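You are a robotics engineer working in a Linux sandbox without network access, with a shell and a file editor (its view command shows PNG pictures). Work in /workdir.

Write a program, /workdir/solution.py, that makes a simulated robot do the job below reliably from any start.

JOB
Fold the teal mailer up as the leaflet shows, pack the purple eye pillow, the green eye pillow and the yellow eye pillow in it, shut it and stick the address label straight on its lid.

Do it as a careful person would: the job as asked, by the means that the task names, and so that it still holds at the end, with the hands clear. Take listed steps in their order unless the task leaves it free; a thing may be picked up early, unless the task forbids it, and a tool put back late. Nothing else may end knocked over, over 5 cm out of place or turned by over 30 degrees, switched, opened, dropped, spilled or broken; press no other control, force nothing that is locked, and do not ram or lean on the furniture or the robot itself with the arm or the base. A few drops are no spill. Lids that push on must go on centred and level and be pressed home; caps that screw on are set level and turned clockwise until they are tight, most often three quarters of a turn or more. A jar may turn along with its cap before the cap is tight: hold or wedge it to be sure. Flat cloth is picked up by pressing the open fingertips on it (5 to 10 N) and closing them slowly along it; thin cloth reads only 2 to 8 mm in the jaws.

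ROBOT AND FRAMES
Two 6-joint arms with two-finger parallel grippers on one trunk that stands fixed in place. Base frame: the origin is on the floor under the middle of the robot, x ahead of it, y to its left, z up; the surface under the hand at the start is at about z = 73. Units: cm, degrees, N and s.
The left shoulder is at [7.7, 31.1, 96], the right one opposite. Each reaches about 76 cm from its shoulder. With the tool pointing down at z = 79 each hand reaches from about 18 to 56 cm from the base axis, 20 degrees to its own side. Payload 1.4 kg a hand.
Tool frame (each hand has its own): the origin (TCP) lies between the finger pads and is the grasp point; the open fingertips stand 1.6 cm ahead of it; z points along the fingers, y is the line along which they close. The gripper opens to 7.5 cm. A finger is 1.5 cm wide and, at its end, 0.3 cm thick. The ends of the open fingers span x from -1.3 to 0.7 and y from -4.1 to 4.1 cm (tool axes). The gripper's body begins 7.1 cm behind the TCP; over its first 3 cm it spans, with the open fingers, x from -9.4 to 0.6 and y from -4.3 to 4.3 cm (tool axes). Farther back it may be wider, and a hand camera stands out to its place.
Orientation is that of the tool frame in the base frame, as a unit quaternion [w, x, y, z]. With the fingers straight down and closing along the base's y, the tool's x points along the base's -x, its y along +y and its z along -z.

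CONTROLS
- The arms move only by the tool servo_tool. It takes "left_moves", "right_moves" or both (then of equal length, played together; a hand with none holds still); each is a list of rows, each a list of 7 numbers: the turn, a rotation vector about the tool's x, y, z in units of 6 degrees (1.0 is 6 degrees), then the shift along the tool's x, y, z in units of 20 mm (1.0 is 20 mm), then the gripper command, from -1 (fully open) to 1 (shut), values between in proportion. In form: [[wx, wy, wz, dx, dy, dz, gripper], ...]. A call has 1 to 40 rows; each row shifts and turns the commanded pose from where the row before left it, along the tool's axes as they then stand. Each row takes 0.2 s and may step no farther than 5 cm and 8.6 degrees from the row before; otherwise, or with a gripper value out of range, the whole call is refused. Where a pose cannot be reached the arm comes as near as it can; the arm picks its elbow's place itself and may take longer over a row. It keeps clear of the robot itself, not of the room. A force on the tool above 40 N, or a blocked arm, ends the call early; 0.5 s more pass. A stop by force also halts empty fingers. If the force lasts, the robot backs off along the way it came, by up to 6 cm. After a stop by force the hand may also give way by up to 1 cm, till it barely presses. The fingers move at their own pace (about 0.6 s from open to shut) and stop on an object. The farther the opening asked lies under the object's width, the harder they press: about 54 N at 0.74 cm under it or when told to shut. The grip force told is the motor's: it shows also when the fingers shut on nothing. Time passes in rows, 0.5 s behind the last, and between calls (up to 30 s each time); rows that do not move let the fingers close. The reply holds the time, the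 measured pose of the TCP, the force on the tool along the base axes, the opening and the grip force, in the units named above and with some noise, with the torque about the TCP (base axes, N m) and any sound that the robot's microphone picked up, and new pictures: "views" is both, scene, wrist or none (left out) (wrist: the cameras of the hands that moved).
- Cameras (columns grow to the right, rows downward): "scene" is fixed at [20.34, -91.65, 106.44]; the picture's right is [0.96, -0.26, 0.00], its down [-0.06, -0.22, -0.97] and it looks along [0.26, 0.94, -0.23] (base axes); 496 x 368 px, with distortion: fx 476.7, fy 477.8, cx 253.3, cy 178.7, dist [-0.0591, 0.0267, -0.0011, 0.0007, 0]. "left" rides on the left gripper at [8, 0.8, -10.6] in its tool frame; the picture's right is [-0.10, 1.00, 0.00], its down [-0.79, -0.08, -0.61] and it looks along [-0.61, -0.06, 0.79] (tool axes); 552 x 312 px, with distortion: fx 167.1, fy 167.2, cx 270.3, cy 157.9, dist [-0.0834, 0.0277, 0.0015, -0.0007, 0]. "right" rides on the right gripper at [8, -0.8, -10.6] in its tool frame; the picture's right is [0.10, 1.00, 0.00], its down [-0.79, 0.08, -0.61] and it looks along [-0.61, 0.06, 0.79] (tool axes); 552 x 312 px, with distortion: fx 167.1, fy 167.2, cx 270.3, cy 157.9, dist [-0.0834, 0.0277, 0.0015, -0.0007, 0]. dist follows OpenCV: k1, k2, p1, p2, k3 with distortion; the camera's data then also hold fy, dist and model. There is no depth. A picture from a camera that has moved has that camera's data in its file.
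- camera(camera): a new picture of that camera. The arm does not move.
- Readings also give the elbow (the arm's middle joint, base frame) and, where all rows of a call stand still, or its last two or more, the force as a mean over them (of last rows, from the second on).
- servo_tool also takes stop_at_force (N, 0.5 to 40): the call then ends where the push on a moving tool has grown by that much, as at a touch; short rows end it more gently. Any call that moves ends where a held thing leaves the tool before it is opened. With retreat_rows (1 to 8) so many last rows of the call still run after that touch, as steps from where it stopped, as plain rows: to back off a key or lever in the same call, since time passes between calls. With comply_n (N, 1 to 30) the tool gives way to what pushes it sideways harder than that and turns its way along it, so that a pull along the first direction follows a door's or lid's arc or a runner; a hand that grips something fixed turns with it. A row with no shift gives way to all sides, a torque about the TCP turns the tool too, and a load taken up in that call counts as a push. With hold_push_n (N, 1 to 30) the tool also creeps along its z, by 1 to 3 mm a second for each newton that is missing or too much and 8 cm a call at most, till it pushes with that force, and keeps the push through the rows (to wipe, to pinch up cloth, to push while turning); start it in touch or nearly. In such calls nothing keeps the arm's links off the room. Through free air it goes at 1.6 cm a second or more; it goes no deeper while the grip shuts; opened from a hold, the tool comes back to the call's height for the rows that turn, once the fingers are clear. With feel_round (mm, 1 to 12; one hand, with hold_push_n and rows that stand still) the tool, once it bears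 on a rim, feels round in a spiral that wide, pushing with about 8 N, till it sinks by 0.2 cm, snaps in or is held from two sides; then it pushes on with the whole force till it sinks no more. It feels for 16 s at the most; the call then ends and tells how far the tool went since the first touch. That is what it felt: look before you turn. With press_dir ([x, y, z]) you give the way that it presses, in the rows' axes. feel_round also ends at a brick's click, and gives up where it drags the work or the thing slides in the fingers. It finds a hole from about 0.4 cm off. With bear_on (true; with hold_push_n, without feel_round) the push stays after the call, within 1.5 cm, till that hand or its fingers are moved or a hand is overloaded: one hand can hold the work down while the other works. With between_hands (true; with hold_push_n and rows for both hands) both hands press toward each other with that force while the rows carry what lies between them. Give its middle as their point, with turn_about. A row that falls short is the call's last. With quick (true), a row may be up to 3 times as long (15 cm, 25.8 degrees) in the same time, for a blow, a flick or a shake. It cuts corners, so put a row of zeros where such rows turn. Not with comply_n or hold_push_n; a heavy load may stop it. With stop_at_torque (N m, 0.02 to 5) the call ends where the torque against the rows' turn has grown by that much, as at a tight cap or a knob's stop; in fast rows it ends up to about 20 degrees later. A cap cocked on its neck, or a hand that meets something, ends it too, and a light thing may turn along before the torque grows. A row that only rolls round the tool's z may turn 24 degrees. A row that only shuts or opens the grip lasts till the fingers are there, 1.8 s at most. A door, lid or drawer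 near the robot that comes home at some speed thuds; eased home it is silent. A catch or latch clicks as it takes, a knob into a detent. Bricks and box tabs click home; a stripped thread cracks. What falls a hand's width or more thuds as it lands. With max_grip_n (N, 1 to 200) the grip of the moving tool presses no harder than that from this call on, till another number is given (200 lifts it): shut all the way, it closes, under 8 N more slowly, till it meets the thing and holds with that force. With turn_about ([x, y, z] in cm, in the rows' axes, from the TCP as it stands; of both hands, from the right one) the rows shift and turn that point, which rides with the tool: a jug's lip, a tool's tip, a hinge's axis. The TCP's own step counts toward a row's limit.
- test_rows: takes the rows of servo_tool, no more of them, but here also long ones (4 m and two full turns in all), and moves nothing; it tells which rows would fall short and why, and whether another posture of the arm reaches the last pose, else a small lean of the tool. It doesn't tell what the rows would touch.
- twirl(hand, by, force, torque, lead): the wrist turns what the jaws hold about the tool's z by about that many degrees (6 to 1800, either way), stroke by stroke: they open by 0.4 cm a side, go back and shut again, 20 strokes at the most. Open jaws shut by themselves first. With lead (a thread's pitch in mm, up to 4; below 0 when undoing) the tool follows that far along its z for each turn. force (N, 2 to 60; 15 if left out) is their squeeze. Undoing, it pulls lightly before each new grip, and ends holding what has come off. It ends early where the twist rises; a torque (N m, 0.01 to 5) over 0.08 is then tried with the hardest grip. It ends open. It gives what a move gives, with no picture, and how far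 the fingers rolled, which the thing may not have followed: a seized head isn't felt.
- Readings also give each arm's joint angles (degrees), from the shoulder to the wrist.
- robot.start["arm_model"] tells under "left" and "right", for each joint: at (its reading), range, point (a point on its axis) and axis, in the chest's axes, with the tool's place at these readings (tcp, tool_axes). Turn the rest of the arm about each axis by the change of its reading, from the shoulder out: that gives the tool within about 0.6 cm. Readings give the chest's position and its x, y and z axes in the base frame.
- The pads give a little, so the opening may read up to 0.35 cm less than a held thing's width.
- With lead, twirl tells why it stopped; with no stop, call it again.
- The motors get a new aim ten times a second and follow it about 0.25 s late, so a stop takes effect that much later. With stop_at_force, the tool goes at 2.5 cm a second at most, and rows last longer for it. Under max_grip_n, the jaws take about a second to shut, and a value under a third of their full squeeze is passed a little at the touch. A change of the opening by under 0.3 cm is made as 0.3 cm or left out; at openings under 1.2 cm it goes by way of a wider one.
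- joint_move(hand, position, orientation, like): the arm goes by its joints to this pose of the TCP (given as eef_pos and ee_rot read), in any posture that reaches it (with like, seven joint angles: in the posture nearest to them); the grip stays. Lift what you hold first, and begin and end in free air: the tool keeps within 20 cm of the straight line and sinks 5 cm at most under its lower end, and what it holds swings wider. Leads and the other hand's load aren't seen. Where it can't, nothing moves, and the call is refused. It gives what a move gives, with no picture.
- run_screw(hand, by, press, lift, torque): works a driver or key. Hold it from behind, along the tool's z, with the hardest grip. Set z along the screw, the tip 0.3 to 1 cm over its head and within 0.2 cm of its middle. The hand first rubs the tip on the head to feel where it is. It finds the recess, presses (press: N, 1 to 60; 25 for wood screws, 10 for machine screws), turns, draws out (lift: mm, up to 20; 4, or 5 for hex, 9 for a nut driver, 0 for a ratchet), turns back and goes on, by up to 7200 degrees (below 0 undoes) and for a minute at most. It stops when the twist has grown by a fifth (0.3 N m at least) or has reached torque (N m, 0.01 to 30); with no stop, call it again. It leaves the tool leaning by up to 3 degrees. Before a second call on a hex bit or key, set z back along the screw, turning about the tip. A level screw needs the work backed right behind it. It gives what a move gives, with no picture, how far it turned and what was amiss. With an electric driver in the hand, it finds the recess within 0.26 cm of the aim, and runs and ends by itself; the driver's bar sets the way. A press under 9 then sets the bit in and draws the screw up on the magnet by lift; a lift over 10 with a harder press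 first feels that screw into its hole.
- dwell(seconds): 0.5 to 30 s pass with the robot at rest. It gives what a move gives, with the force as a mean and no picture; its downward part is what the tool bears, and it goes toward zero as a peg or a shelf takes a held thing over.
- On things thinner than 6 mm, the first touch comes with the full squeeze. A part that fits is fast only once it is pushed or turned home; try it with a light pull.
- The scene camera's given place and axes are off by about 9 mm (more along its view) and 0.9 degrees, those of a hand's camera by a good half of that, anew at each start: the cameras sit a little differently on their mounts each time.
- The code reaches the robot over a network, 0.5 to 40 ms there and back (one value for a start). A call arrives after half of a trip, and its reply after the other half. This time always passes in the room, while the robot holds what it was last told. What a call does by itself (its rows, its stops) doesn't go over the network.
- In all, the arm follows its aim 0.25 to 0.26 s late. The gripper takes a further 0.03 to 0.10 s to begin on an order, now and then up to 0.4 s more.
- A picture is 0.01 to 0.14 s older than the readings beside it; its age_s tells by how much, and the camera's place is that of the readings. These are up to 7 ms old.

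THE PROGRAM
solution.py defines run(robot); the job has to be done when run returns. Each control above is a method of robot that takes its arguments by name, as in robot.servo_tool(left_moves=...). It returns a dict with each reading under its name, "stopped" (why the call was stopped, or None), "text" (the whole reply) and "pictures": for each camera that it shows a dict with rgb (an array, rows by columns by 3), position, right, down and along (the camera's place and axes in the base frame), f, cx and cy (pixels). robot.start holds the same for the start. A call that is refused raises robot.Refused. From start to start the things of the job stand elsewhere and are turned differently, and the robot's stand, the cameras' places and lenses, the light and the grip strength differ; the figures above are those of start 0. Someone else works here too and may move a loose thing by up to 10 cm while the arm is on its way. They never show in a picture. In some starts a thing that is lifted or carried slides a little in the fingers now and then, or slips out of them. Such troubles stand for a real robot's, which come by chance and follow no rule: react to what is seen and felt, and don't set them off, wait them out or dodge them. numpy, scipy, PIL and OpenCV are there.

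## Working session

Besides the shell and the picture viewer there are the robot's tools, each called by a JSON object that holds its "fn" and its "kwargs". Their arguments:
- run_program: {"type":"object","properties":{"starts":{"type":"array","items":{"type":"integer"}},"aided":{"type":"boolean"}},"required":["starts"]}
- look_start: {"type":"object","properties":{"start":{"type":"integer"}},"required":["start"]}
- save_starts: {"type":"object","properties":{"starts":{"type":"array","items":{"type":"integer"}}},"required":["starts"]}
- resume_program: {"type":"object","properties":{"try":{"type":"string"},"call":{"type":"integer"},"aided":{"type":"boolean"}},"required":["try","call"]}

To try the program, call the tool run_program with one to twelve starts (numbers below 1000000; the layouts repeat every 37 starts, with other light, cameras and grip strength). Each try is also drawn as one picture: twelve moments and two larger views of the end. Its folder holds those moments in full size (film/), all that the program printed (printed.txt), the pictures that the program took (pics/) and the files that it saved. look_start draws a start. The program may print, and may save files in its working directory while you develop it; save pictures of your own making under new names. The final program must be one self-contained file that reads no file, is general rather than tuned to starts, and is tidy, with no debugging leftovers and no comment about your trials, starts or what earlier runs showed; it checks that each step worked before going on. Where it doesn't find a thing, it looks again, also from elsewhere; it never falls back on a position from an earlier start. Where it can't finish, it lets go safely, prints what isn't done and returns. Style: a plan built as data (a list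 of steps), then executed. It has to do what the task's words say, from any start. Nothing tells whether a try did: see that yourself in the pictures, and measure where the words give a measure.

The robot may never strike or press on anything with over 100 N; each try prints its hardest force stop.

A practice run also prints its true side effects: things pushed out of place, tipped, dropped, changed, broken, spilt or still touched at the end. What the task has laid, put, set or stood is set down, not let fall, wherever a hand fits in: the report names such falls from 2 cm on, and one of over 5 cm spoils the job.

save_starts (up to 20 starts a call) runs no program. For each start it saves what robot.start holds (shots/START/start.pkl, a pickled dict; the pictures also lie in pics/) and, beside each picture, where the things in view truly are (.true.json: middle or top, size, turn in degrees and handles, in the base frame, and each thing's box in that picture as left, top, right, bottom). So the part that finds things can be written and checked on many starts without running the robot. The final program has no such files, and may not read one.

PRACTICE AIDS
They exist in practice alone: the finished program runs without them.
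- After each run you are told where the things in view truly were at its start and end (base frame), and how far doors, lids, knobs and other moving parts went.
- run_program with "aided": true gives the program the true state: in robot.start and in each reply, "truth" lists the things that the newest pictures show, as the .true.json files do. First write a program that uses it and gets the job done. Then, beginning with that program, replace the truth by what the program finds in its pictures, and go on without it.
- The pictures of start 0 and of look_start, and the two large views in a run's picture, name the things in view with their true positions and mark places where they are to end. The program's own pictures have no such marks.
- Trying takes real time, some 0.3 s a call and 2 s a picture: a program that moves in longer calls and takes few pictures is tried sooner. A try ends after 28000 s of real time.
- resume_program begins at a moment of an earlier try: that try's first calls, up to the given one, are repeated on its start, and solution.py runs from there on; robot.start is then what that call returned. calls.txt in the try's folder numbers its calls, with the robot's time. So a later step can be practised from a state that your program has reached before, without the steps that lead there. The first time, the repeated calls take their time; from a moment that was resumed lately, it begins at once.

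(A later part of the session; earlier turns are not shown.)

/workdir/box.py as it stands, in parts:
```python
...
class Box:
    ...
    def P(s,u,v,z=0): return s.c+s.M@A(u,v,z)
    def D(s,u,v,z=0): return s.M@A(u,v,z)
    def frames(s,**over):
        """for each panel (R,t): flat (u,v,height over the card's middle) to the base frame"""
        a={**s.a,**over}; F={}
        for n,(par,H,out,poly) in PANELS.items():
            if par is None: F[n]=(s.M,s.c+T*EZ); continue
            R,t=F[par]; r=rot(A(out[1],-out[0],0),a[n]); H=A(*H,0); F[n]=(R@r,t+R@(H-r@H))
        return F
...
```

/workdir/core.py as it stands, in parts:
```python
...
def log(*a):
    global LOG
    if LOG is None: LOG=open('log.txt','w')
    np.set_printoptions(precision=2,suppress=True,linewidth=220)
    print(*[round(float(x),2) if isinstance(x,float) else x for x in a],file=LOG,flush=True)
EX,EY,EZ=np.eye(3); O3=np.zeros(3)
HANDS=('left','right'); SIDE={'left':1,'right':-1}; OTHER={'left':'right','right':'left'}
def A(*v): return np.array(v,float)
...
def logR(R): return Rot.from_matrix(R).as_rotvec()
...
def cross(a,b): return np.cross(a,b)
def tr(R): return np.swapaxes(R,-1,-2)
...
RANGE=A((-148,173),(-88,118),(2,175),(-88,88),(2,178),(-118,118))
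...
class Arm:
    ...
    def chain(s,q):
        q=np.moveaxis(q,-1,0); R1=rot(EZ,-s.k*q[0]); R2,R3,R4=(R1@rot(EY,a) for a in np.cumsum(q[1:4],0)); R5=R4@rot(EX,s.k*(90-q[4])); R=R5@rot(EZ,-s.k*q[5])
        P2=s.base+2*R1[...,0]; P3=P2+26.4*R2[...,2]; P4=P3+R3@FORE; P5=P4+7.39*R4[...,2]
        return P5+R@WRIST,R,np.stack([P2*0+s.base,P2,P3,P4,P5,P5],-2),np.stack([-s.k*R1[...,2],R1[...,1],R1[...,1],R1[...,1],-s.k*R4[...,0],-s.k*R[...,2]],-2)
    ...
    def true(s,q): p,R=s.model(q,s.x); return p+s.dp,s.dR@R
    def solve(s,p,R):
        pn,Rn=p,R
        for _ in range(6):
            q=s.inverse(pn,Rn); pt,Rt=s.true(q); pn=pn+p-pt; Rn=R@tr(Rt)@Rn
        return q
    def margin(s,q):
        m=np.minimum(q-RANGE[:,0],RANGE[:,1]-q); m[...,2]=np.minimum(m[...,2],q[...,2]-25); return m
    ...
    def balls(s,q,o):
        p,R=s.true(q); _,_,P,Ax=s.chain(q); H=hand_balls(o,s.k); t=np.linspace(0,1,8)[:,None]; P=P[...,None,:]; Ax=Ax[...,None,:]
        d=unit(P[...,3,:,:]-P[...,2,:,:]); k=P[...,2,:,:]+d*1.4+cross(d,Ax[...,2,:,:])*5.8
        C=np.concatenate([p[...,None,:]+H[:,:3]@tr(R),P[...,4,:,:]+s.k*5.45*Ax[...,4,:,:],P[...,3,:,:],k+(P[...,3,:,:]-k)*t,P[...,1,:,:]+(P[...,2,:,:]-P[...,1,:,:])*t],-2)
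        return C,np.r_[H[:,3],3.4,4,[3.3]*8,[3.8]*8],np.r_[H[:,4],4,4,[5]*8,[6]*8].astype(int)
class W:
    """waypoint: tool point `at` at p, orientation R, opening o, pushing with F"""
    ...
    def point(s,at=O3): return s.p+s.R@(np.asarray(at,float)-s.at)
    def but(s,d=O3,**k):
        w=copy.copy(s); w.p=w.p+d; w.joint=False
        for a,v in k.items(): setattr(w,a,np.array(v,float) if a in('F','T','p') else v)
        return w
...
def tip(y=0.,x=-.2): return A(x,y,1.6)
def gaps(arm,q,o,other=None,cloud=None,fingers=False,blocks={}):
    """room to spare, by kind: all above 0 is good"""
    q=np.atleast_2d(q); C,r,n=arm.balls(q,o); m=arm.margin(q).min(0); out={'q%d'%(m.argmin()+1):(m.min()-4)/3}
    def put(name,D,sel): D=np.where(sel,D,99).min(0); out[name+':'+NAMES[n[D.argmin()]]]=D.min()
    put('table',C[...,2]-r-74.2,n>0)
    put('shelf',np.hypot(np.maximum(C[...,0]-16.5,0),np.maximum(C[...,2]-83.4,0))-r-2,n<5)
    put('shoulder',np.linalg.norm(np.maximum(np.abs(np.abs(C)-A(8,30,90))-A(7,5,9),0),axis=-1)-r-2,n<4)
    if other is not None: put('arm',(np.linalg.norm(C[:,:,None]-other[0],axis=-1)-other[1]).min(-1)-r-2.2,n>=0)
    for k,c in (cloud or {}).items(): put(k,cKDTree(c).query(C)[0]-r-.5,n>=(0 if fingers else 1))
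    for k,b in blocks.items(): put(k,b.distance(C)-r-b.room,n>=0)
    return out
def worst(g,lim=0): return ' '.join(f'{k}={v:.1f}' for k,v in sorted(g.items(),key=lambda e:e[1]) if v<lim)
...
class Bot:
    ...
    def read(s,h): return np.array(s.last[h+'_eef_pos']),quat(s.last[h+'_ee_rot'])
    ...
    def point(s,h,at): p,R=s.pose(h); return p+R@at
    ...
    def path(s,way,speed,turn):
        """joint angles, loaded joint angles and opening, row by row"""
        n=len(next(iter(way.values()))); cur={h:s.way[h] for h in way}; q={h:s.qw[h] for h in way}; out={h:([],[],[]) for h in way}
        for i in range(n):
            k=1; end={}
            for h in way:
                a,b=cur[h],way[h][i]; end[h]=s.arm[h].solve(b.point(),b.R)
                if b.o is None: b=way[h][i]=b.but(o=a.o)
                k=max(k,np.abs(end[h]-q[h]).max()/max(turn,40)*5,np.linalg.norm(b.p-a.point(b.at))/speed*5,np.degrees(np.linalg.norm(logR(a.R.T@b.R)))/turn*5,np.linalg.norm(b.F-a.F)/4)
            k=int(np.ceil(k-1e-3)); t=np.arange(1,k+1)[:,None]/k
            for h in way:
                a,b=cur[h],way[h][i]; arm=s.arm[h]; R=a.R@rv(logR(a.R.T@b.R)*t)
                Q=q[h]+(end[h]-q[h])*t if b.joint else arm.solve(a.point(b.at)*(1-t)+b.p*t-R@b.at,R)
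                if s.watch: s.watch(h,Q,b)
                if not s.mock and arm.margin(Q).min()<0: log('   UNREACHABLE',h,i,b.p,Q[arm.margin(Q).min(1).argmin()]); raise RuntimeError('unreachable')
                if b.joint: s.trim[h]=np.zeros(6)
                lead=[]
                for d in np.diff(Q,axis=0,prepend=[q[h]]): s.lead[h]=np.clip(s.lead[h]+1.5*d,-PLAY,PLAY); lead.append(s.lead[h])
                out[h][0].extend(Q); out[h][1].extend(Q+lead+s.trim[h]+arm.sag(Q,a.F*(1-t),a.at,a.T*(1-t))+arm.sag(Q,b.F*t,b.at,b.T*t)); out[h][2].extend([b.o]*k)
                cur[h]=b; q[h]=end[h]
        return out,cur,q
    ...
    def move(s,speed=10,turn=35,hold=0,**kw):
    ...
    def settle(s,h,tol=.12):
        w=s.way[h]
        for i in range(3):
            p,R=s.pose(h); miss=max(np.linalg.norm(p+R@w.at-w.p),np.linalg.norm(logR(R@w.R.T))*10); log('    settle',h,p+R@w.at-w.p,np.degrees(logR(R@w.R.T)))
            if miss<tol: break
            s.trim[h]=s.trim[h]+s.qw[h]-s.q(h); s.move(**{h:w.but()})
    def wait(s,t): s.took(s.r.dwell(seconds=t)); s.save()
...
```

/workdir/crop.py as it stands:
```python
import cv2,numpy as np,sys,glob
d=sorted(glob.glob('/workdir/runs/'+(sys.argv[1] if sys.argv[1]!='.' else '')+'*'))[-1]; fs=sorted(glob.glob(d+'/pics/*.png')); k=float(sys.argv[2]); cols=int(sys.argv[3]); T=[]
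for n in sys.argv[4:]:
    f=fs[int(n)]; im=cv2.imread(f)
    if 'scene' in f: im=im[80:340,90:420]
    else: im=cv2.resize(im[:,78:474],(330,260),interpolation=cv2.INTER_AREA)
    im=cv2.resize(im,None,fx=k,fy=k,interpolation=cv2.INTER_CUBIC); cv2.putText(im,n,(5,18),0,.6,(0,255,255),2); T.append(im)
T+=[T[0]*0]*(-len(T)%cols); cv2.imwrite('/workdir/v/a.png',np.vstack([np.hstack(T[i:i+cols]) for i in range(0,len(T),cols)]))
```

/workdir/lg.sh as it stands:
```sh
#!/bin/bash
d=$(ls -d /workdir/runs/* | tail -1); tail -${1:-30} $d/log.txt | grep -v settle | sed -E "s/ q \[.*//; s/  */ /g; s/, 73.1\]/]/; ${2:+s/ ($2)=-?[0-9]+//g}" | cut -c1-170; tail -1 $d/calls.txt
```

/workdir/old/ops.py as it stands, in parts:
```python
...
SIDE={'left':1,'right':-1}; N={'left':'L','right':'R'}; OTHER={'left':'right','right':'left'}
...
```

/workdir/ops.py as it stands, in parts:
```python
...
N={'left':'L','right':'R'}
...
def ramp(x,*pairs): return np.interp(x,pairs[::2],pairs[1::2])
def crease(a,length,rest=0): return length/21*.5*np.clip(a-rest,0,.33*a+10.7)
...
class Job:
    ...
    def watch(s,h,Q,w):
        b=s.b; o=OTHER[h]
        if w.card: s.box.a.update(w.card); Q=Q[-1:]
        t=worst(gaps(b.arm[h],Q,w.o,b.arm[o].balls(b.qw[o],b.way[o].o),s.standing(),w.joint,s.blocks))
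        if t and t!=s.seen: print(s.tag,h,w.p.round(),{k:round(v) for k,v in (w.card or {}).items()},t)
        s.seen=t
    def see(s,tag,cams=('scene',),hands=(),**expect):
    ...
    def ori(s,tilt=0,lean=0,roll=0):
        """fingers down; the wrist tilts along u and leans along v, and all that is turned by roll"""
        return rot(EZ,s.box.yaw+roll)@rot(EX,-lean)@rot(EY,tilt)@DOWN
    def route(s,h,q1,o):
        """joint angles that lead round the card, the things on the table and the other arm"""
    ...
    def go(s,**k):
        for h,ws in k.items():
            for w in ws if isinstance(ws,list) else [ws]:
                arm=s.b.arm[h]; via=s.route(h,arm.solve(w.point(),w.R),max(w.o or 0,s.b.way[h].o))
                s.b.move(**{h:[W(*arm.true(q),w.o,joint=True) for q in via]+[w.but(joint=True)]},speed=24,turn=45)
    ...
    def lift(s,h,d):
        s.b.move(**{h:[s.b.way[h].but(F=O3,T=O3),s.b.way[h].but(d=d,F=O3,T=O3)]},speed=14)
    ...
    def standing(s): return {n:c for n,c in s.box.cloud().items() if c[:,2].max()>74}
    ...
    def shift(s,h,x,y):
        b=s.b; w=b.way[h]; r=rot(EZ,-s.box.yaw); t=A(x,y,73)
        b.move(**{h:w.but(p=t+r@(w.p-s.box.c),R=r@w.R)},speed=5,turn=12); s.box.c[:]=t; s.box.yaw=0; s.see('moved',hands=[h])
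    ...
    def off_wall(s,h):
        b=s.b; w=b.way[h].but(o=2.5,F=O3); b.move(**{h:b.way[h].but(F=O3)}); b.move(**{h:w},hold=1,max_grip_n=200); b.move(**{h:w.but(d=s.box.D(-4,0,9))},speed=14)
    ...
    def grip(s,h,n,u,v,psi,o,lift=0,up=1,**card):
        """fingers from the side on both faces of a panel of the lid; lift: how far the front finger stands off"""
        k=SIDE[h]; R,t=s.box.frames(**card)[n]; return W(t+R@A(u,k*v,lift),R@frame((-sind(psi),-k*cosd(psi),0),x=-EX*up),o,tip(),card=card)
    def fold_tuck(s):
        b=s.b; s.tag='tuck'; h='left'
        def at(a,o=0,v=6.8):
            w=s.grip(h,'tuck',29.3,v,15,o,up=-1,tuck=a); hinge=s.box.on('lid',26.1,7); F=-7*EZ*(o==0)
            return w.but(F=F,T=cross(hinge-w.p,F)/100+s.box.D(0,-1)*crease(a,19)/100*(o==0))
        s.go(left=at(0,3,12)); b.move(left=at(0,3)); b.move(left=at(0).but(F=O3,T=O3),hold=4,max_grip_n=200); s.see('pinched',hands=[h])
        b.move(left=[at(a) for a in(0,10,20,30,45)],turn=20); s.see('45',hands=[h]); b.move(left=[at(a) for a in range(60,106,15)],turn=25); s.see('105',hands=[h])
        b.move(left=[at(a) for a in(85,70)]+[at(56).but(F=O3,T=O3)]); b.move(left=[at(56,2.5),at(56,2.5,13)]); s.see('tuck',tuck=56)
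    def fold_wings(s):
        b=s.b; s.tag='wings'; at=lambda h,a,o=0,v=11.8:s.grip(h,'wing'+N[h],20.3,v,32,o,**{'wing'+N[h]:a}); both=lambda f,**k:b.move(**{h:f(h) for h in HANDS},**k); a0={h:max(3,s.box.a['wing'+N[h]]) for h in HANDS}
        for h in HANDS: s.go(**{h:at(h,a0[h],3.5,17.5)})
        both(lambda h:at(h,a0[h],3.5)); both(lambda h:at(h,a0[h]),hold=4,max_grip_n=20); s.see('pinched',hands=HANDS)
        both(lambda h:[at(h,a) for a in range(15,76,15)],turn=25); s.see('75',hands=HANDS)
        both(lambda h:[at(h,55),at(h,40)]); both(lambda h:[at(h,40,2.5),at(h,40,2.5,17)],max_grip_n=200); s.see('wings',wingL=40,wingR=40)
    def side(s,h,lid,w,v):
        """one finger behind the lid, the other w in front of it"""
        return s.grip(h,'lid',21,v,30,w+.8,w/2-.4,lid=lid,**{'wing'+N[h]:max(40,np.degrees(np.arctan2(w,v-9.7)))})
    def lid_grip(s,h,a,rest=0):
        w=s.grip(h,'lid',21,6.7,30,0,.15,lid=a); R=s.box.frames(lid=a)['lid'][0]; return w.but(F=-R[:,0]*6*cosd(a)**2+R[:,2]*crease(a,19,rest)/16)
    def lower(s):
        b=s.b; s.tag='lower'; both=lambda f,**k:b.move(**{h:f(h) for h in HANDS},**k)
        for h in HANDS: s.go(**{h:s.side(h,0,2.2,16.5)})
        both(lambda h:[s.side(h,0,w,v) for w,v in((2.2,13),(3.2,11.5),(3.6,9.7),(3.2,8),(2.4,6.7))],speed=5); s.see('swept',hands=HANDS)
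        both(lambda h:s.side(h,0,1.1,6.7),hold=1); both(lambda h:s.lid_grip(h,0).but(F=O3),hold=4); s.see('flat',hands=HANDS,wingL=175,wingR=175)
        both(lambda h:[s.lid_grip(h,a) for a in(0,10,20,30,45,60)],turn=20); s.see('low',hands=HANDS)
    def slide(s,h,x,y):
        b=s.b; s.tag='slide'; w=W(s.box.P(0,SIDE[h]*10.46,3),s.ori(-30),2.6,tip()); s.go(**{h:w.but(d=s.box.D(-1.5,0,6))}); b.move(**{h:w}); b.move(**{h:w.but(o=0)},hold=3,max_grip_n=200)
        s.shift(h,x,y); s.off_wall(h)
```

View /workdir/v/a.png

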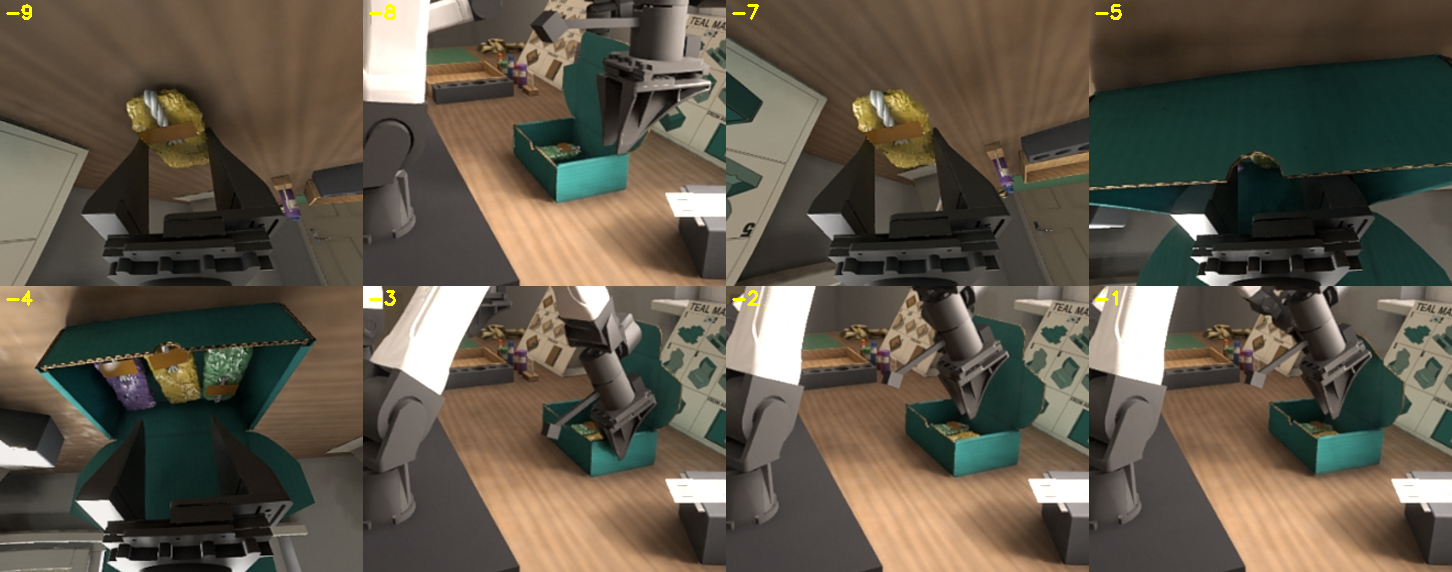

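```bash
cd /workdir; python3 - <<'E'
s=open('core.py').read()
s=s.replace("    def margin(s,q):",'''    def nearest(s,p,R,at=O3):
        """as solve, but within the joints' ranges: the point `at` keeps its place and the orientation gives"""
        q=s.solve(p,R); lo,hi=RANGE[:,0]+2.5,RANGE[:,1]-2.5; lo[2]=24
        if ((q>=lo)&(q<=hi)).all(): return q
        for _ in range(12):
            q=np.clip(q,lo,hi); pt,Rt=s.true(q); _,_,P,Ax=s.chain(q); x=pt+Rt@at
            e=np.concatenate([p+R@at-x,2*logR(R@tr(Rt))],-1); J=np.concatenate([cross(Ax,x[...,None,:]-P),2*Ax],-1); free=np.ones(q.shape,bool)
            for _ in range(3):
                K=J*free[...,None]; d=np.linalg.solve(K@tr(K)+.02*np.eye(6),K@e[...,None])[...,0]; free&=~((q<=lo)&(d<0)|(q>=hi)&(d>0))
            q=q+np.clip(np.degrees(d)*free,-15,15)
        return np.clip(q,lo,hi)
    def miss(s,q,p,R,at=O3):
        pt,Rt=s.true(q); return np.max(np.linalg.norm(p+R@at-pt-Rt@at,axis=-1)),np.degrees(np.max(np.linalg.norm(logR(R@tr(Rt)),axis=-1)))
    def margin(s,q):''')
s=s.replace("end[h]=s.arm[h].solve(b.point(),b.R)","end[h]=s.arm[h].nearest(b.point(),b.R,b.at)")
s=s.replace("Q=q[h]+(end[h]-q[h])*t if b.joint else arm.solve(a.point(b.at)*(1-t)+b.p*t-R@b.at,R)","p=a.point(b.at)*(1-t)+b.p*t-R@b.at; Q=q[h]+(end[h]-q[h])*t if b.joint else arm.nearest(p,R,b.at); miss=arm.miss(end[h],b.point(),b.R,b.at)")
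s=s.replace("if not s.mock and arm.margin(Q).min()<0: log('   UNREACHABLE',h,i,b.p,Q[arm.margin(Q).min(1).argmin()]); raise RuntimeError('unreachable')","""if miss[1]>1.5 or miss[0]>.1: (print if s.mock else log)('   near limit',h,b.p.round(),np.round(miss,1),end[h].round())
                if not s.mock and (miss[0]>1 or miss[1]>15): raise RuntimeError('unreachable')""")
s=s.replace("out={'q%d'%(m.argmin()+1):(m.min()-4)/3}","out={'q%d'%(m.argmin()+1):(m.min()-4)/3}")
open('core.py','w').write(s)
s=open('ops.py').read()
s=s.replace("t=worst(gaps(b.arm[h],Q,w.o,b.arm[o].balls(b.qw[o],b.way[o].o),s.standing(),w.joint,s.blocks))","t=worst({k:v for k,v in gaps(b.arm[h],Q,w.o,b.arm[o].balls(b.qw[o],b.way[o].o),s.standing(),w.joint,s.blocks).items() if k[0]!='q'})")
s=s.replace("via=s.route(h,arm.solve(w.point(),w.R)","via=s.route(h,arm.nearest(w.point(),w.R,w.at)")
s=s.replace("for a in range(60,106,15)],turn=25)","for a in (60,75,90,98)],turn=25)").replace("for a in(85,70)]+[at(56)","for a in(85,70)]+[at(52)").replace("at(56,2.5),at(56,2.5,13)]); s.see('tuck',tuck=56)","at(52,2.5),at(52,2.5,13)]); s.see('tuck',tuck=52)")
s+='''    def tuck_at(s,lid,z,du=0,F=0):
        """shut fingers above the front wall"""
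        return W(s.box.P(-6.65+du,2,z),s.ori(-48,-12),0,tip(x=.3),s.box.D(F,0))
    def shut(s):
        b=s.b; s.tag='shut'; D=s.box.D; free=lambda h,a,w,v:s.side(h,a,w,v).but(card=None)
        b.move(right=free('right',60,1.6,6.7),hold=1); b.move(right=[free('right',60,2,9),free('right',60,2,13)],speed=5); s.see('right off',hands=HANDS,wingR=90)
        def at(lid,a,rest=52,r=4.6,w=-.9):
            R,t=s.box.frames(lid=lid,tuck=a)['tuck']; return W(t+R@A(26.1+r,2,w),s.ori(ramp(a,50,-25,100,-48),-15),0,tip(),R[:,2]*crease(a,19,rest)/r,card=dict(lid=lid,tuck=a))
        w=at(60,25).but(card=None); s.go(right=w)
        b.move(right=[at(60,a) for a in(45,60,75,90,100,108)],speed=5); s.see('pushed',hands=HANDS)
        b.move(left=[s.lid_grip('left',a) for a in(65,70,75)],right=[at(a,108,r=r) for a,r in((65,4.2),(70,3.2),(75,2.2))],speed=3); s.see('in',hands=HANDS)
'''
open('ops.py','w').write(s)
E
cat > solution.py <<'E'
import sys; sys.path.insert(0,'/workdir')
from ops import *
def run(robot):
    s=Job(robot); b=s.b; s.see('start')
    s.fold_tuck(); s.fold_wings(); s.lower(); s.shut()
E
tail -12 runs/068*/calls.txt;  python3 mock.py 30 068 388
```

```text
384 496.8 s servo_tool
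385 498.9 s servo_tool
386 498.9 s camera
387 499.7 s servo_tool
388 500.8 s servo_tool
389 502.1 s servo_tool
390 507.9 s servo_tool
391 509.2 s servo_tool
392 510.9 s servo_tool
393 510.9 s camera
394 514.5 s servo_tool
395 514.5 s camera
wings route short 0.6464375402561207
shut right [ 48. -13.  83.] {} feeder:camera=-0.0
   near limit left [47.  7. 82.] [0.  1.7] [ 18.  44. 144. -86.  48. -79.]
   near limit left [47.  7. 82.] [0.  5.2] [ 18.  46. 144. -86.  48. -84.]
dry run: 25 calls 64 s
```

{"fn": "resume_program", "kwargs": {"try": "068_start30", "call": 389, "aided": true}}

```text
start 30: the program crashed; ended at 571 s after 36 calls; force stops 0; side effects: order box flap is still touched; picture: runs/069_start30/film.png
truly, at the start (base frame, cm): teal mailer middle [36.7, -0.6, 73.1], turned -88.0 degrees; eye pillow middle [27.8, 32.5, 73.9], turned 168.0 degrees; teal mailer inside top [37.1, -0.6, 73.3], turned -88.0 degrees; eye pillow middle [40.8, 34.3, 73.9], turned -74.0 degrees; eye pillow middle [60.6, 27.5, 73.9], turned 162.0 degrees; address label middle [46.6, -32.0, 80.5], turned -115.0 degrees; foam insert middle [36.7, 53.5, 75.3], turned -89.0 degrees; teal mailer front wall middle [26.8, -1.0, 73.1], turned to 0.0 degrees (shut 90.0, open 0.0); teal mailer right front ear middle [27.5, -14.5, 73.1], turned to -0.0 degrees (shut 90.0, open 0.0); gift tray middle [36.7, 72.0, 75.1], turned -90.0 degrees; teal mailer right outer wall middle [37.3, -14.7, 73.1], turned to 0.0 degrees (shut 90.0, open 0.0); teal mailer left front ear middle [26.3, 12.4, 73.1], turned to -0.0 degrees (shut 90.0, open 0.0); teal mailer right wall top middle [37.4, -18.3, 73.1], turned to 0.0 degrees (shut 90.0, open 0.0); teal mailer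 left outer wall middle [36.1, 13.5, 73.1], turned to 0.0 degrees (shut 90.0, open 0.0); teal mailer back wall middle [46.6, -0.2, 73.1], turned to -0.0 degrees (shut 90.0, open 0.0); teal mailer right inner wall middle [37.6, -21.8, 73.1], turned to 0.0 degrees (shut 90.0, open 0.0)
truly, at the end (base frame, cm): teal mailer middle [34.3, -8.0, 73.1], turned -117.0 degrees; eye pillow middle [31.9, -13.7, 74.2], turned 65.0 degrees; teal mailer inside top [34.6, -8.2, 73.3], turned -117.0 degrees; eye pillow middle [38.0, -1.9, 74.2], turned -117.0 degrees; eye pillow middle [34.8, -7.7, 74.2], turned 72.0 degrees; address label middle [46.6, -32.0, 80.5], turned -115.0 degrees; teal mailer tuck flap middle [27.2, -4.4, 82.7], turned to 56.0 degrees (shut 90.0, open 0.0); teal mailer left lid wing middle [40.2, 2.5, 82.5], turned to -10.1 degrees (shut 90.0, open 0.0); teal mailer left wall top middle [39.1, 1.3, 79.6], turned to 94.9 degrees (shut 90.0, open 0.0); teal mailer front wall middle [28.3, -5.0, 76.4], turned to 89.5 degrees (shut 90.0, open 0.0); teal mailer lid middle [34.7, -8.3, 82.0], turned to 67.5 degrees (shut 90.0, open 0.0); teal mailer left outer wall middle [39.2, 1.6, 76.4], turned to 89.6 degrees (shut 90.0, open 0.0); teal mailer left inner wall middle [38.9, 1.0, 76.4], turned to 84.5 degrees (shut 90.0, open 0.0); teal mailer right wall top middle [29.5, -17.4, 79.6], turned to 94.8 degrees (shut 90.0, open 0.0); teal mailer right lid wing middle [29.2, -19.0, 82.5], turned to -10.3 degrees (shut 90.0, open 0.0); teal mailer right inner wall middle [29.6, -17.1, 76.4], turned to 85.4 degrees (shut 90.0, open 0.0)
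truly, parts that move: teal mailer front wall turns from 90 (shut) to 0 (open) degrees: 0 at the start, 0 to 89.5 on the way, 89.5 at the end; teal mailer right front ear turns from 90 (shut) to 0 (open) degrees: -0 at the start, -0 to -0 on the way, -0 at the end; teal mailer right outer wall turns from 90 (shut) to 0 (open) degrees: 0 at the start, 0 to 90.1 on the way, 89.6 at the end; teal mailer left front ear turns from 90 (shut) to 0 (open) degrees: -0 at the start, -0 to -0 on the way, -0 at the end; teal mailer right wall top turns from 90 (shut) to 0 (open) degrees: 0 at the start, 0 to 95.2 on the way, 94.8 at the end; teal mailer left outer wall turns from 90 (shut) to 0 (open) degrees: 0 at the start, 0 to 89.6 on the way, 89.6 at the end; teal mailer back wall turns from 90 (shut) to 0 (open) degrees: -0 at the start, -0 to 91.2 on the way, 91.2 at the end; teal mailer right inner wall turns from 90 (shut) to 0 (open) degrees: 0 at the start, 0 to 94.1 on the way, 85.4 at the end
Traceback (most recent call last):
  File "solution.py", line 5, in run
    s.fold_tuck(); s.fold_wings(); s.lower(); s.shut()
                                              ~~~~~~^^
  File "/workdir/ops.py", line 286, in shut
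    b.move(right=[at(60,a) for a in(45,60,75,90,100,108)],speed=5); s.see('pushed',hands=HANDS)
    ~~~~~~^^^^^^^^^^^^^^^^^^^^^^^^^^^^^^^^^^^^^^^^^^^^^^^^^^^^^^^^
  File "/workdir/core.py", line 205, in move
    if 'out of reach' in r['text']: raise RuntimeError('fell short')
                                    ^^^^^^^^^^^^^^^^^^^^^^^^^^^^^^^^
RuntimeError: fell short
```

```bash
cd /workdir; ./lg.sh 44 'bw|fw|[lr](fe|be|iw|ow|wt)'; python3 crop.py . 1.1 4 -9 -8 -6 -5 -4 -3 -2 -1
```

```text
resumed True
[start] t=502.1 n=1 [48.0, 0.2] -90.0 0 rlwg=-5
[pinched] t=510.9 n=2 [48.0, 0.2] -90.0 0 llwg=8 l=-1 rlwg=-5
 left err [-0.06 -0.01 -0.45] [ 0. 0.2 -0.3] push [ 0.6 -0.8 0.7] o 0.21 56.3
[45] t=514.5 n=3 [47.9, 0.2, 73.5] -90.0 2 llwg=-7 l=4 rlwg=-5 tf=40
 left err [-0.3 0.17 -0.61] [0.3 2.4 0.3] push [ 0.9 -1.6 -5.7] o 0.21 56.1
[105] t=517.6 n=4 [49.0, -1.6, 74.3] -92.0 5 llwg=-2 l=9 rlwg=-5 tf=85
 left err [-0.4 -0.07 0.03] [-0.5 5.9 -1.7] push [ 1.3 -1.2 -7.8] o 0.3 55.9
[tuck] t=521.5 n=5 [49.0, -1.8] -91.0 0 llwg=2 l=1 rlwg=-5 tf=42
[pinched] t=534.9 n=6 [49.1, -1.9, 73.2] -90.0 0 llwg=3 rlwg=4 tf=41
 left err [-0.11 -0.09 -0.35] [ 0.2 0.3 -0.1] push [-0.2 0.4 0.9] o 0.23 22.6
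 right err [-0.18 0.07 -0.65] [-0. 1. 0.] push [-0.3 -0.6 1.6] o 0.23 23.3
[75] t=538.8 n=7 [49.3, -1.9, 73.2] -89.0 0 llwg=73 l=-2 rlwg=75 tf=41
 left err [-0.33 -0.08 -0.37] [ 0.4 0.6 -0.8] push [ 1.1 -0.3 -0.4] o 0.25 22.9
 right err [-0. 0.12 -0.48] [0.1 0.6 0.4] push [-3.6 -1.1 3.2] o 0.23 24.1
[wings] t=542.3 n=8 [49.5, -1.9] -88.0 0 llwg=35 rlwg=36
[swept] t=550.9 n=9 [46.7, -3.8] -93.0 0 llwg=35 l=2 rlwg=36 tf=41
 left err [-0.02 0.25 -0.23] [0.5 0. 0.3] push [ 0.6 -1.3 -0.5] o 3.24 0.0
 right err [ 0.04 -0.14 -0.61] [-0.6 0.5 -0.1] push [0.1 0.4 0.5] o 3.24 0.1
[flat] t=554.2 n=10 [44.9, -5.0] -95.0 0 llwg=34 l=1 rlwg=36 tf=41
 left err [-0.19 0.19 -0.17] [ 0.2 0.2 -0.3] push [-0.1 -0.7 0.3] o 0.0 39.1
 right err [-0.02 -0.18 -0.74] [-0.2 1. -0.2] push [-0.6 -1.2 2. ] o 0.0 39.3
[low] t=558.8 n=11 [40.0, -5.3, 73.2] -96.0 0 llwg=30 l=31 rlwg=27 tf=53
 left err [3.38 1.27 4.68] [-3.8 -9.2 5. ] push [-0.8 -4.5 -6.6] o 0.0 39.4
 right err [ 3.44 -1.27 6.13] [ 3.7 -10.7 -4.3] push [-2.8 1.9 -7.9] o 0.0 38.6
 near limit right [ 39. -12. 83.] [0. 3.6] [ 16. 32. 165. -86. 50. -81.]
 near limit right [ 39. -14. 83.] [0. 3.3] [ 10. 32. 166. -86. 44. -84.]
[right off] t=562.1 n=12 [35.0, -8.6, 74.2] -98.0 6 llwg=-7 l=64 rlwg=-6
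 left err [0.66 0.51 0.16] [ 0.4 -0.7 1.8] push [-0.3 -0.9 -1.7] o 0.0 39.4
 right err [0.41 0.37 1.4 ] [-0.5 -2.7 2.1] push [-1.6 -2. -1.9] o 2.78 0.1
 !! ["right hand out of reach, approached as far as the arm can: row 8 (row 8: the arm would meet the robot's body; short by 0.6 cm and 4.0 degrees)"]
425 570.6 s servo_tool
```

View /workdir/v/a.png

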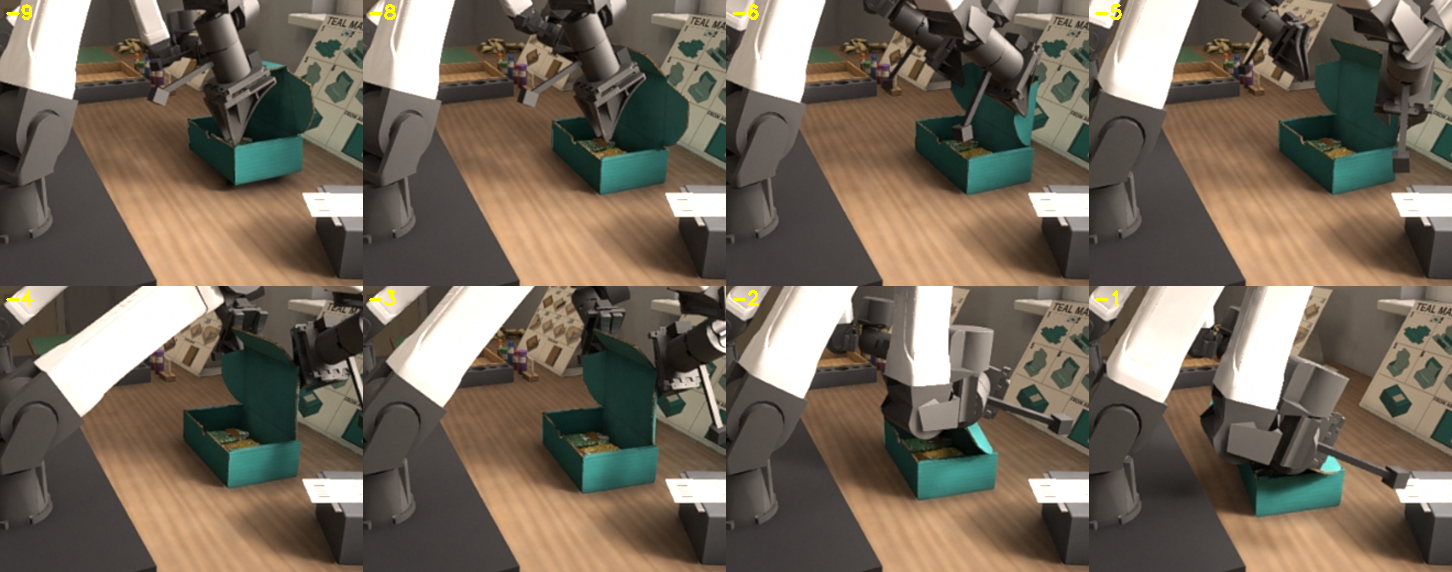

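```bash
cd /workdir; python3 - <<'E'
s=open('ops.py').read()
i=s.index('    def fold_tuck(')
s=s[:i]+'''    def slide(s,h,x,y):
        b=s.b; s.tag='slide'; w=W(s.box.P(0,SIDE[h]*10.46,3),s.ori(-30),2.6,tip()); s.go(**{h:w.but(d=s.box.D(-1.5,0,6))}); b.move(**{h:w}); b.move(**{h:w.but(o=0)},hold=3,max_grip_n=200)
        s.shift(h,x,y); b.move(**{h:b.way[h].but(F=-10*EZ)})
    def fold_tuck(s):
        b=s.b; s.tag='tuck'; h='left'
        def at(a,o=0,v=6.8): return s.grip(h,'tuck',29.3,v,15,o,up=-1,tuck=a).but(T=s.box.D(0,-1)*crease(a,19)/100*(o==0))
        s.go(left=at(0,3,12)); b.move(left=at(0,3)); b.settle(h,.2); b.move(left=at(0),hold=4,max_grip_n=200)
        b.move(left=[at(a) for a in(15,30,45,60,75,90,104)],turn=25); s.see('104',hands=[h])
        b.move(left=[at(a) for a in(85,70)]+[at(52).but(T=O3)]); b.move(left=[at(52,2.5),at(52,2.5,13)]); s.see('tuck',tuck=52)
    def side(s,h,lid,w,v):
        """one finger behind the lid, the other w in front of it"""
        return s.grip(h,'lid',21.8,v,30,w+.8,w/2-.4,lid=lid,**{'wing'+N[h]:max(50,np.degrees(np.arctan2(w,v-9.7)))})
    def lid_grip(s,h,a,share=1.,other=None):
        """the lid between the fingers, with its hinge pressed down"""
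        w=s.grip(h,'lid',21.8,7.2,30,0,.15,lid=a); F=-5*EZ; T=cross(s.box.P(6.65,SIDE[h]*7,6.65)-w.p,F)+s.box.D(0,-1)*crease(a,19)
        if other: F=F-other.F; T=T-cross(other.p-w.p,other.F)
        return w.but(F=F*share,T=T*share/100)
    def fold_wing(s,h):
        b=s.b; s.tag='wing'; n='wing'+N[h]; at=lambda a,o=0,v=11.8:s.grip(h,n,20.3,v,32,o,**{n:a}); go=lambda w,**k:b.move(**{h:w},**k); a=max(3,s.box.a[n])
        s.go(**{h:at(a,3.5,17.5)}); go(at(a,3.5)); go(at(a),hold=4,max_grip_n=20)
        go([at(a) for a in range(15,106,15)],turn=25); s.see('105',hands=[h])
        go([at(75),at(52)]); go([at(52,2.5),at(52,2.5,17)],max_grip_n=200); s.see('wing',**{n:52})
        s.go(**{h:s.side(h,0,2.6,16.5)}); go([s.side(h,0,w,v) for w,v in((2.6,12.5),(3.2,11.3),(3.5,9.7),(3.1,8.2),(2,7))],speed=5); s.see('swept',hands=[h])
        go(s.lid_grip(h,0,0),hold=5); go(s.lid_grip(h,0)); s.see('flat',hands=[h],**{n:175})
    def lower(s):
        b=s.b; s.tag='lower'; b.move(**{h:[s.lid_grip(h,a,.6) for a in(0,10,20,30,45,58)] for h in HANDS},turn=20); s.see('low',hands=HANDS)
    def off_side(s,h,a):
        free=lambda w,v:s.side(h,a,w,v).but(card=None); s.b.move(**{h:free(2,7.2)},hold=1); s.b.move(**{h:[free(2.2,9),free(2.2,13)]},speed=5); s.see('off',hands=HANDS,**{'wing'+N[h]:90})
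    def shut(s):
        b=s.b; s.tag='shut'; rest=s.box.a['tuck']; b.move(left=s.lid_grip('left',58),right=s.lid_grip('right',58,0)); s.off_side('right',58)
        def at(lid,a,r=4.4,w=-.9):
            R,t=s.box.frames(lid=lid,tuck=a)['tuck']; return W(t+R@A(26.1+r,2,w),s.ori(ramp(a,50,-25,100,-48),-15),0,tip(),R[:,2]*crease(a,19,rest)/r,card=dict(lid=lid,tuck=a))
        def both(*way,**k): b.move(left=[s.lid_grip('left',w.card['lid'],1,w) for w in way],right=list(way),**k)
        s.go(right=at(58,25).but(card=None))
        both(*[at(58,a) for a in(45,60,75,90,100,108)],speed=5); s.see('pushed',hands=HANDS)
        both(*[at(a,108,r) for a,r in((63,4.2),(68,3.4),(73,2.4))],speed=3); s.see('in',hands=HANDS)
        w=b.way['right']; b.move(left=s.lid_grip('left',73),right=w.but(d=s.box.D(-2.5,0,1),F=O3)); s.see('let',hands=['left'])
        s.off_side('left',73)
    def press_lid(s):
        b=s.b; w=W(s.box.P(-5,0,6.85),s.ori(-10),0,tip()); s.go(right=w.but(d=7*EZ)); b.move(right=[w.but(d=3*EZ),w],speed=4); s.see('down',hands=['right'])
        b.move(right=w.but(F=-15*EZ),hold=3); s.see('pressed',hands=['right']); s.lift('right',8*EZ); b.wait(5); s.see('shut',('scene','right'))
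'''
open('ops.py','w').write(s)
E
cat > solution.py <<'E'
import sys; sys.path.insert(0,'/workdir')
from ops import *
def run(robot):
    s=Job(robot); b=s.b; s.see('start'); b.move(right=b.way['right'].but(F=-10*EZ))
    s.fold_tuck(); s.fold_wing('left'); s.off_wall('right'); s.fold_wing('right'); s.lower(); s.shut(); s.press_lid()
E
python3 mock.py 30 068 386
```

```text
flat right [ 48. -10.  76.] {} tuck:wrist=-0.0
   near limit left [46.  7. 82.] [0.  4.2] [ 18.  44. 147. -86.  48. -83.]
   near limit left [46.  7. 82.] [0.  4.2] [ 18.  44. 147. -86.  48. -83.]
   near limit left [46.  7. 82.] [0.  4.7] [ 18.  44. 147. -86.  48. -83.]
   near limit left [46.  9. 82.] [0.  4.6] [ 14.  44. 148. -86.  44. -85.]
   near limit left [46. 13. 82.] [0.  3.5] [  6.  45. 149. -86.  36. -88.]
dry run: 45 calls 103 s
```

{"fn": "resume_program", "kwargs": {"try": "068_start30", "call": 386, "aided": true}}

```text
start 30: the program crashed; ended at 590 s after 50 calls; force stops 0; side effects: order box flap is still touched; picture: runs/070_start30/film.png
truly, at the start (base frame, cm): teal mailer middle [36.7, -0.6, 73.1], turned -88.0 degrees; eye pillow middle [27.8, 32.5, 73.9], turned 168.0 degrees; teal mailer inside top [37.1, -0.6, 73.3], turned -88.0 degrees; eye pillow middle [40.8, 34.3, 73.9], turned -74.0 degrees; eye pillow middle [60.6, 27.5, 73.9], turned 162.0 degrees; address label middle [46.6, -32.0, 80.5], turned -115.0 degrees; foam insert middle [36.7, 53.5, 75.3], turned -89.0 degrees; teal mailer front wall middle [26.8, -1.0, 73.1], turned to 0.0 degrees (shut 90.0, open 0.0); teal mailer right front ear middle [27.5, -14.5, 73.1], turned to -0.0 degrees (shut 90.0, open 0.0); gift tray middle [36.7, 72.0, 75.1], turned -90.0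 degrees; teal mailer right outer wall middle [37.3, -14.7, 73.1], turned to 0.0 degrees (shut 90.0, open 0.0); teal mailer left front ear middle [26.3, 12.4, 73.1], turned to -0.0 degrees (shut 90.0, open 0.0); teal mailer right wall top middle [37.4, -18.3, 73.1], turned to 0.0 degrees (shut 90.0, open 0.0); teal mailer left outer wall middle [36.1, 13.5, 73.1], turned to 0.0 degrees (shut 90.0, open 0.0); teal mailer back wall middle [46.6, -0.2, 73.1], turned to -0.0 degrees (shut 90.0, open 0.0); teal mailer right inner wall middle [37.6, -21.8, 73.1], turned to 0.0 degrees (shut 90.0, open 0.0)
truly, at the end (base frame, cm): teal mailer middle [34.8, 3.5, 73.2], turned -73.0 degrees; eye pillow middle [37.0, -2.6, 74.2], turned 108.0 degrees; teal mailer inside top [35.2, 3.6, 73.3], turned -73.0 degrees; eye pillow middle [32.9, 10.1, 74.2], turned -75.0 degrees; eye pillow middle [34.8, 3.7, 74.2], turned 118.0 degrees; address label middle [46.6, -32.0, 80.5], turned -115.0 degrees; teal mailer tuck flap middle [32.9, 2.9, 91.6], turned to 60.6 degrees (shut 90.0, open 0.0); teal mailer left lid wing middle [33.4, 15.0, 84.9], turned to 44.9 degrees (shut 90.0, open 0.0); teal mailer lid middle [38.4, 4.6, 85.5], turned to 24.3 degrees (shut 90.0, open 0.0); teal mailer front wall middle [28.5, 1.5, 76.4], turned to 89.5 degrees (shut 90.0, open 0.0); teal mailer left wall top middle [31.7, 13.5, 79.6], turned to 94.9 degrees (shut 90.0, open 0.0); teal mailer back wall middle [41.1, 5.5, 76.4], turned to 91.2 degrees (shut 90.0, open 0.0); teal mailer left inner wall middle [31.8, 13.2, 76.4], turned to 85.1 degrees (shut 90.0, open 0.0); teal mailer left outer wall middle [31.6, 13.9, 76.4], turned to 89.6 degrees (shut 90.0, open 0.0); teal mailer right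 lid wing middle [39.7, -6.3, 84.7], turned to 61.5 degrees (shut 90.0, open 0.0); teal mailer right wall top middle [38.0, -6.5, 79.6], turned to 95.6 degrees (shut 90.0, open 0.0)
truly, parts that move: teal mailer front wall turns from 90 (shut) to 0 (open) degrees: 0 at the start, 0 to 89.5 on the way, 89.5 at the end; teal mailer right front ear turns from 90 (shut) to 0 (open) degrees: -0 at the start, -0 to -0 on the way, -0 at the end; teal mailer right outer wall turns from 90 (shut) to 0 (open) degrees: 0 at the start, 0 to 90.3 on the way, 89.5 at the end; teal mailer left front ear turns from 90 (shut) to 0 (open) degrees: -0 at the start, -0 to -0 on the way, -0 at the end; teal mailer right wall top turns from 90 (shut) to 0 (open) degrees: 0 at the start, 0 to 95.9 on the way, 95.6 at the end; teal mailer left outer wall turns from 90 (shut) to 0 (open) degrees: 0 at the start, 0 to 89.6 on the way, 89.6 at the end; teal mailer back wall turns from 90 (shut) to 0 (open) degrees: -0 at the start, -0 to 91.2 on the way, 91.2 at the end; teal mailer right inner wall turns from 90 (shut) to 0 (open) degrees: 0 at the start, 0 to 94.4 on the way, 84.7 at the end
Traceback (most recent call last):
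  File "solution.py", line 5, in run
    s.fold_tuck(); s.fold_wing('left'); s.off_wall('right'); s.fold_wing('right'); s.lower(); s.shut(); s.press_lid()
                                                                                              ~~~~~~^^
  File "/workdir/ops.py", line 283, in shut
    both(*[at(58,a) for a in(45,60,75,90,100,108)],speed=5); s.see('pushed',hands=HANDS)
    ~~~~^^^^^^^^^^^^^^^^^^^^^^^^^^^^^^^^^^^^^^^^^^^^^^^^^^^
  File "/workdir/ops.py", line 281, in both
    def both(*way,**k): b.move(left=[s.lid_grip('left',w.card['lid'],1,w) for w in way],right=list(way),**k)
                        ~~~~~~^^^^^^^^^^^^^^^^^^^^^^^^^^^^^^^^^^^^^^^^^^^^^^^^^^^^^^^^^^^^^^^^^^^^^^^^^^^^^^
  File "/workdir/core.py", line 190, in move
    path,cur,q=s.path(way,speed,turn); goals={h:list(zip(*s.arm[h].chain(np.array(path[h][1]))[:2],path[h][2])) for h in way}
               ~~~~~~^^^^^^^^^^^^^^^^
  File "/workdir/core.py", line 171, in path
    if not s.mock and (miss[0]>1 or miss[1]>15): raise RuntimeError('unreachable')
                                                 ^^^^^^^^^^^^^^^^^^^^^^^^^^^^^^^^^
RuntimeError: unreachable
```

```bash
cd /workdir; ./lg.sh 60 'bw|[lr](fe|be|iw|ow|wt)'; python3 crop.py . 1.1 4 -11 -9 -8 -7 -6 -5 -2 -1
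```

```text
resumed True
[start] t=498.9 n=1 [47.9, 0.2, 73.2] -90.0 0 fw=89 rlwg=-5
 !! ['the right forearm leant on something, up to 10 N']
[104] t=515.3 n=2 [48.0, 0.3, 73.2] -90.0 0 fw=89 llwg=-2 l=2 rlwg=-5 tf=102
 left err [-0.22 0.04 -0.32] [-0.1 1.2 0.1] push [-0.5 -0.3 2.8] o 0.23 56.7
 !! ['the right forearm leant on something, up to 23 N']
 !! ['the right forearm leant on something, up to 22 N']
[tuck] t=519.3 n=3 [47.8, 1.0, 73.5] -88.0 3 fw=89 llwg=3 l=2 rlwg=-5 tf=66
 !! ['the right forearm leant on something, up to 8 N']
 !! ['the right forearm leant on something, up to 6 N']
[105] t=534.0 n=4 [47.7, 0.8, 73.3] -87.0 1 fw=89 llwg=100 l=-3 tf=52
 left err [ 0.04 -0.41 0.02] [-0.4 0.2 -1.3] push [-0.1 0.4 -0.1] o 0.37 5.9
[wing] t=537.9 n=5 [47.9, 0.9, 73.4] -88.0 1 fw=89 llwg=49 rlwg=-5
[swept] t=543.4 n=6 [48.2, 0.9, 73.6] -89.0 2 fw=89 llwg=100 l=-1 rlwg=-5
 left err [ 0.37 1.38 -0.72] [2.1 0.4 1.4] push [ 0.6 -3.7 -0.4] o 2.76 0.4
[flat] t=546.0 n=7 [48.0, 0.6, 73.2] -88.0 0 fw=89 llwg=51 rlwg=-5
 left err [ 0.07 1.54 -2.23] [3.4 1.4 1.3] push [-0.6 -1.4 -1.7] o 0.0 42.8
[105] t=562.9 n=8 [48.0, 0.3] -87.0 0 llwg=51 l=-2 rlwg=106 tf=26
 right err [-0.01 0.04 -0.27] [0.2 0.7 0.4] push [-0.7 0. 0.6] o 0.23 23.5
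[wing] t=566.8 n=9 [48.0, 0.1] -85.0 0 llwg=51 rlwg=52 tf=39
[swept] t=573.1 n=10 [46.5, 2.6] -86.0 0 llwg=51 l=1 rlwg=53 tf=39
 right err [ 0.26 -0.18 -0.41] [-0.1 0.2 -0. ] push [-0.1 0.6 0.1] o 2.81 0.1
[flat] t=576.0 n=11 [45.9, 3.4] -86.0 0 llwg=51 l=2 rlwg=52 tf=40
 right err [-0.59 -1.07 -2.94] [-4.3 3.1 -0.9] push [-0.4 0.2 -0. ] o 0.0 42.1
[low] t=580.6 n=12 [40.3, 4.1, 73.2] -78.0 0 llwg=50 l=24 rlwg=64 tf=59
 left err [3.06 0.55 5.54] [-4.1 -9.8 2.9] push [-2.4 -1.4 -9.7] o 0.0 42.7
 right err [ 2.09 -1.36 1.62] [ 1.5 -2.2 -4.5] push [-1.2 3.8 -5.8] o 0.0 41.8
 near limit left [38. 11. 84.] [0. 4.4] [ 24. 24. 171. -86. 64. -68.]
[off] t=584.8 n=13 [34.8, 3.5, 73.2] -73.0 0 llwg=47 l=24 rlwg=65 tf=61
 left err [3.43 0.93 4.83] [-3.6 -4.4 5.3] push [-6.4 -1.2 -9.4] o 0.0 43.3
 right err [-0.25 -0.12 -0.32] [0.2 1.3 0.1] push [0.5 0.2 0.7] o 3.01 0.1
 near limit left [32. 10. 84.] [ 0.1 22.6] [ 66. 25. 172. -86. 131. -51.]
436 590.4 s servo_tool
```

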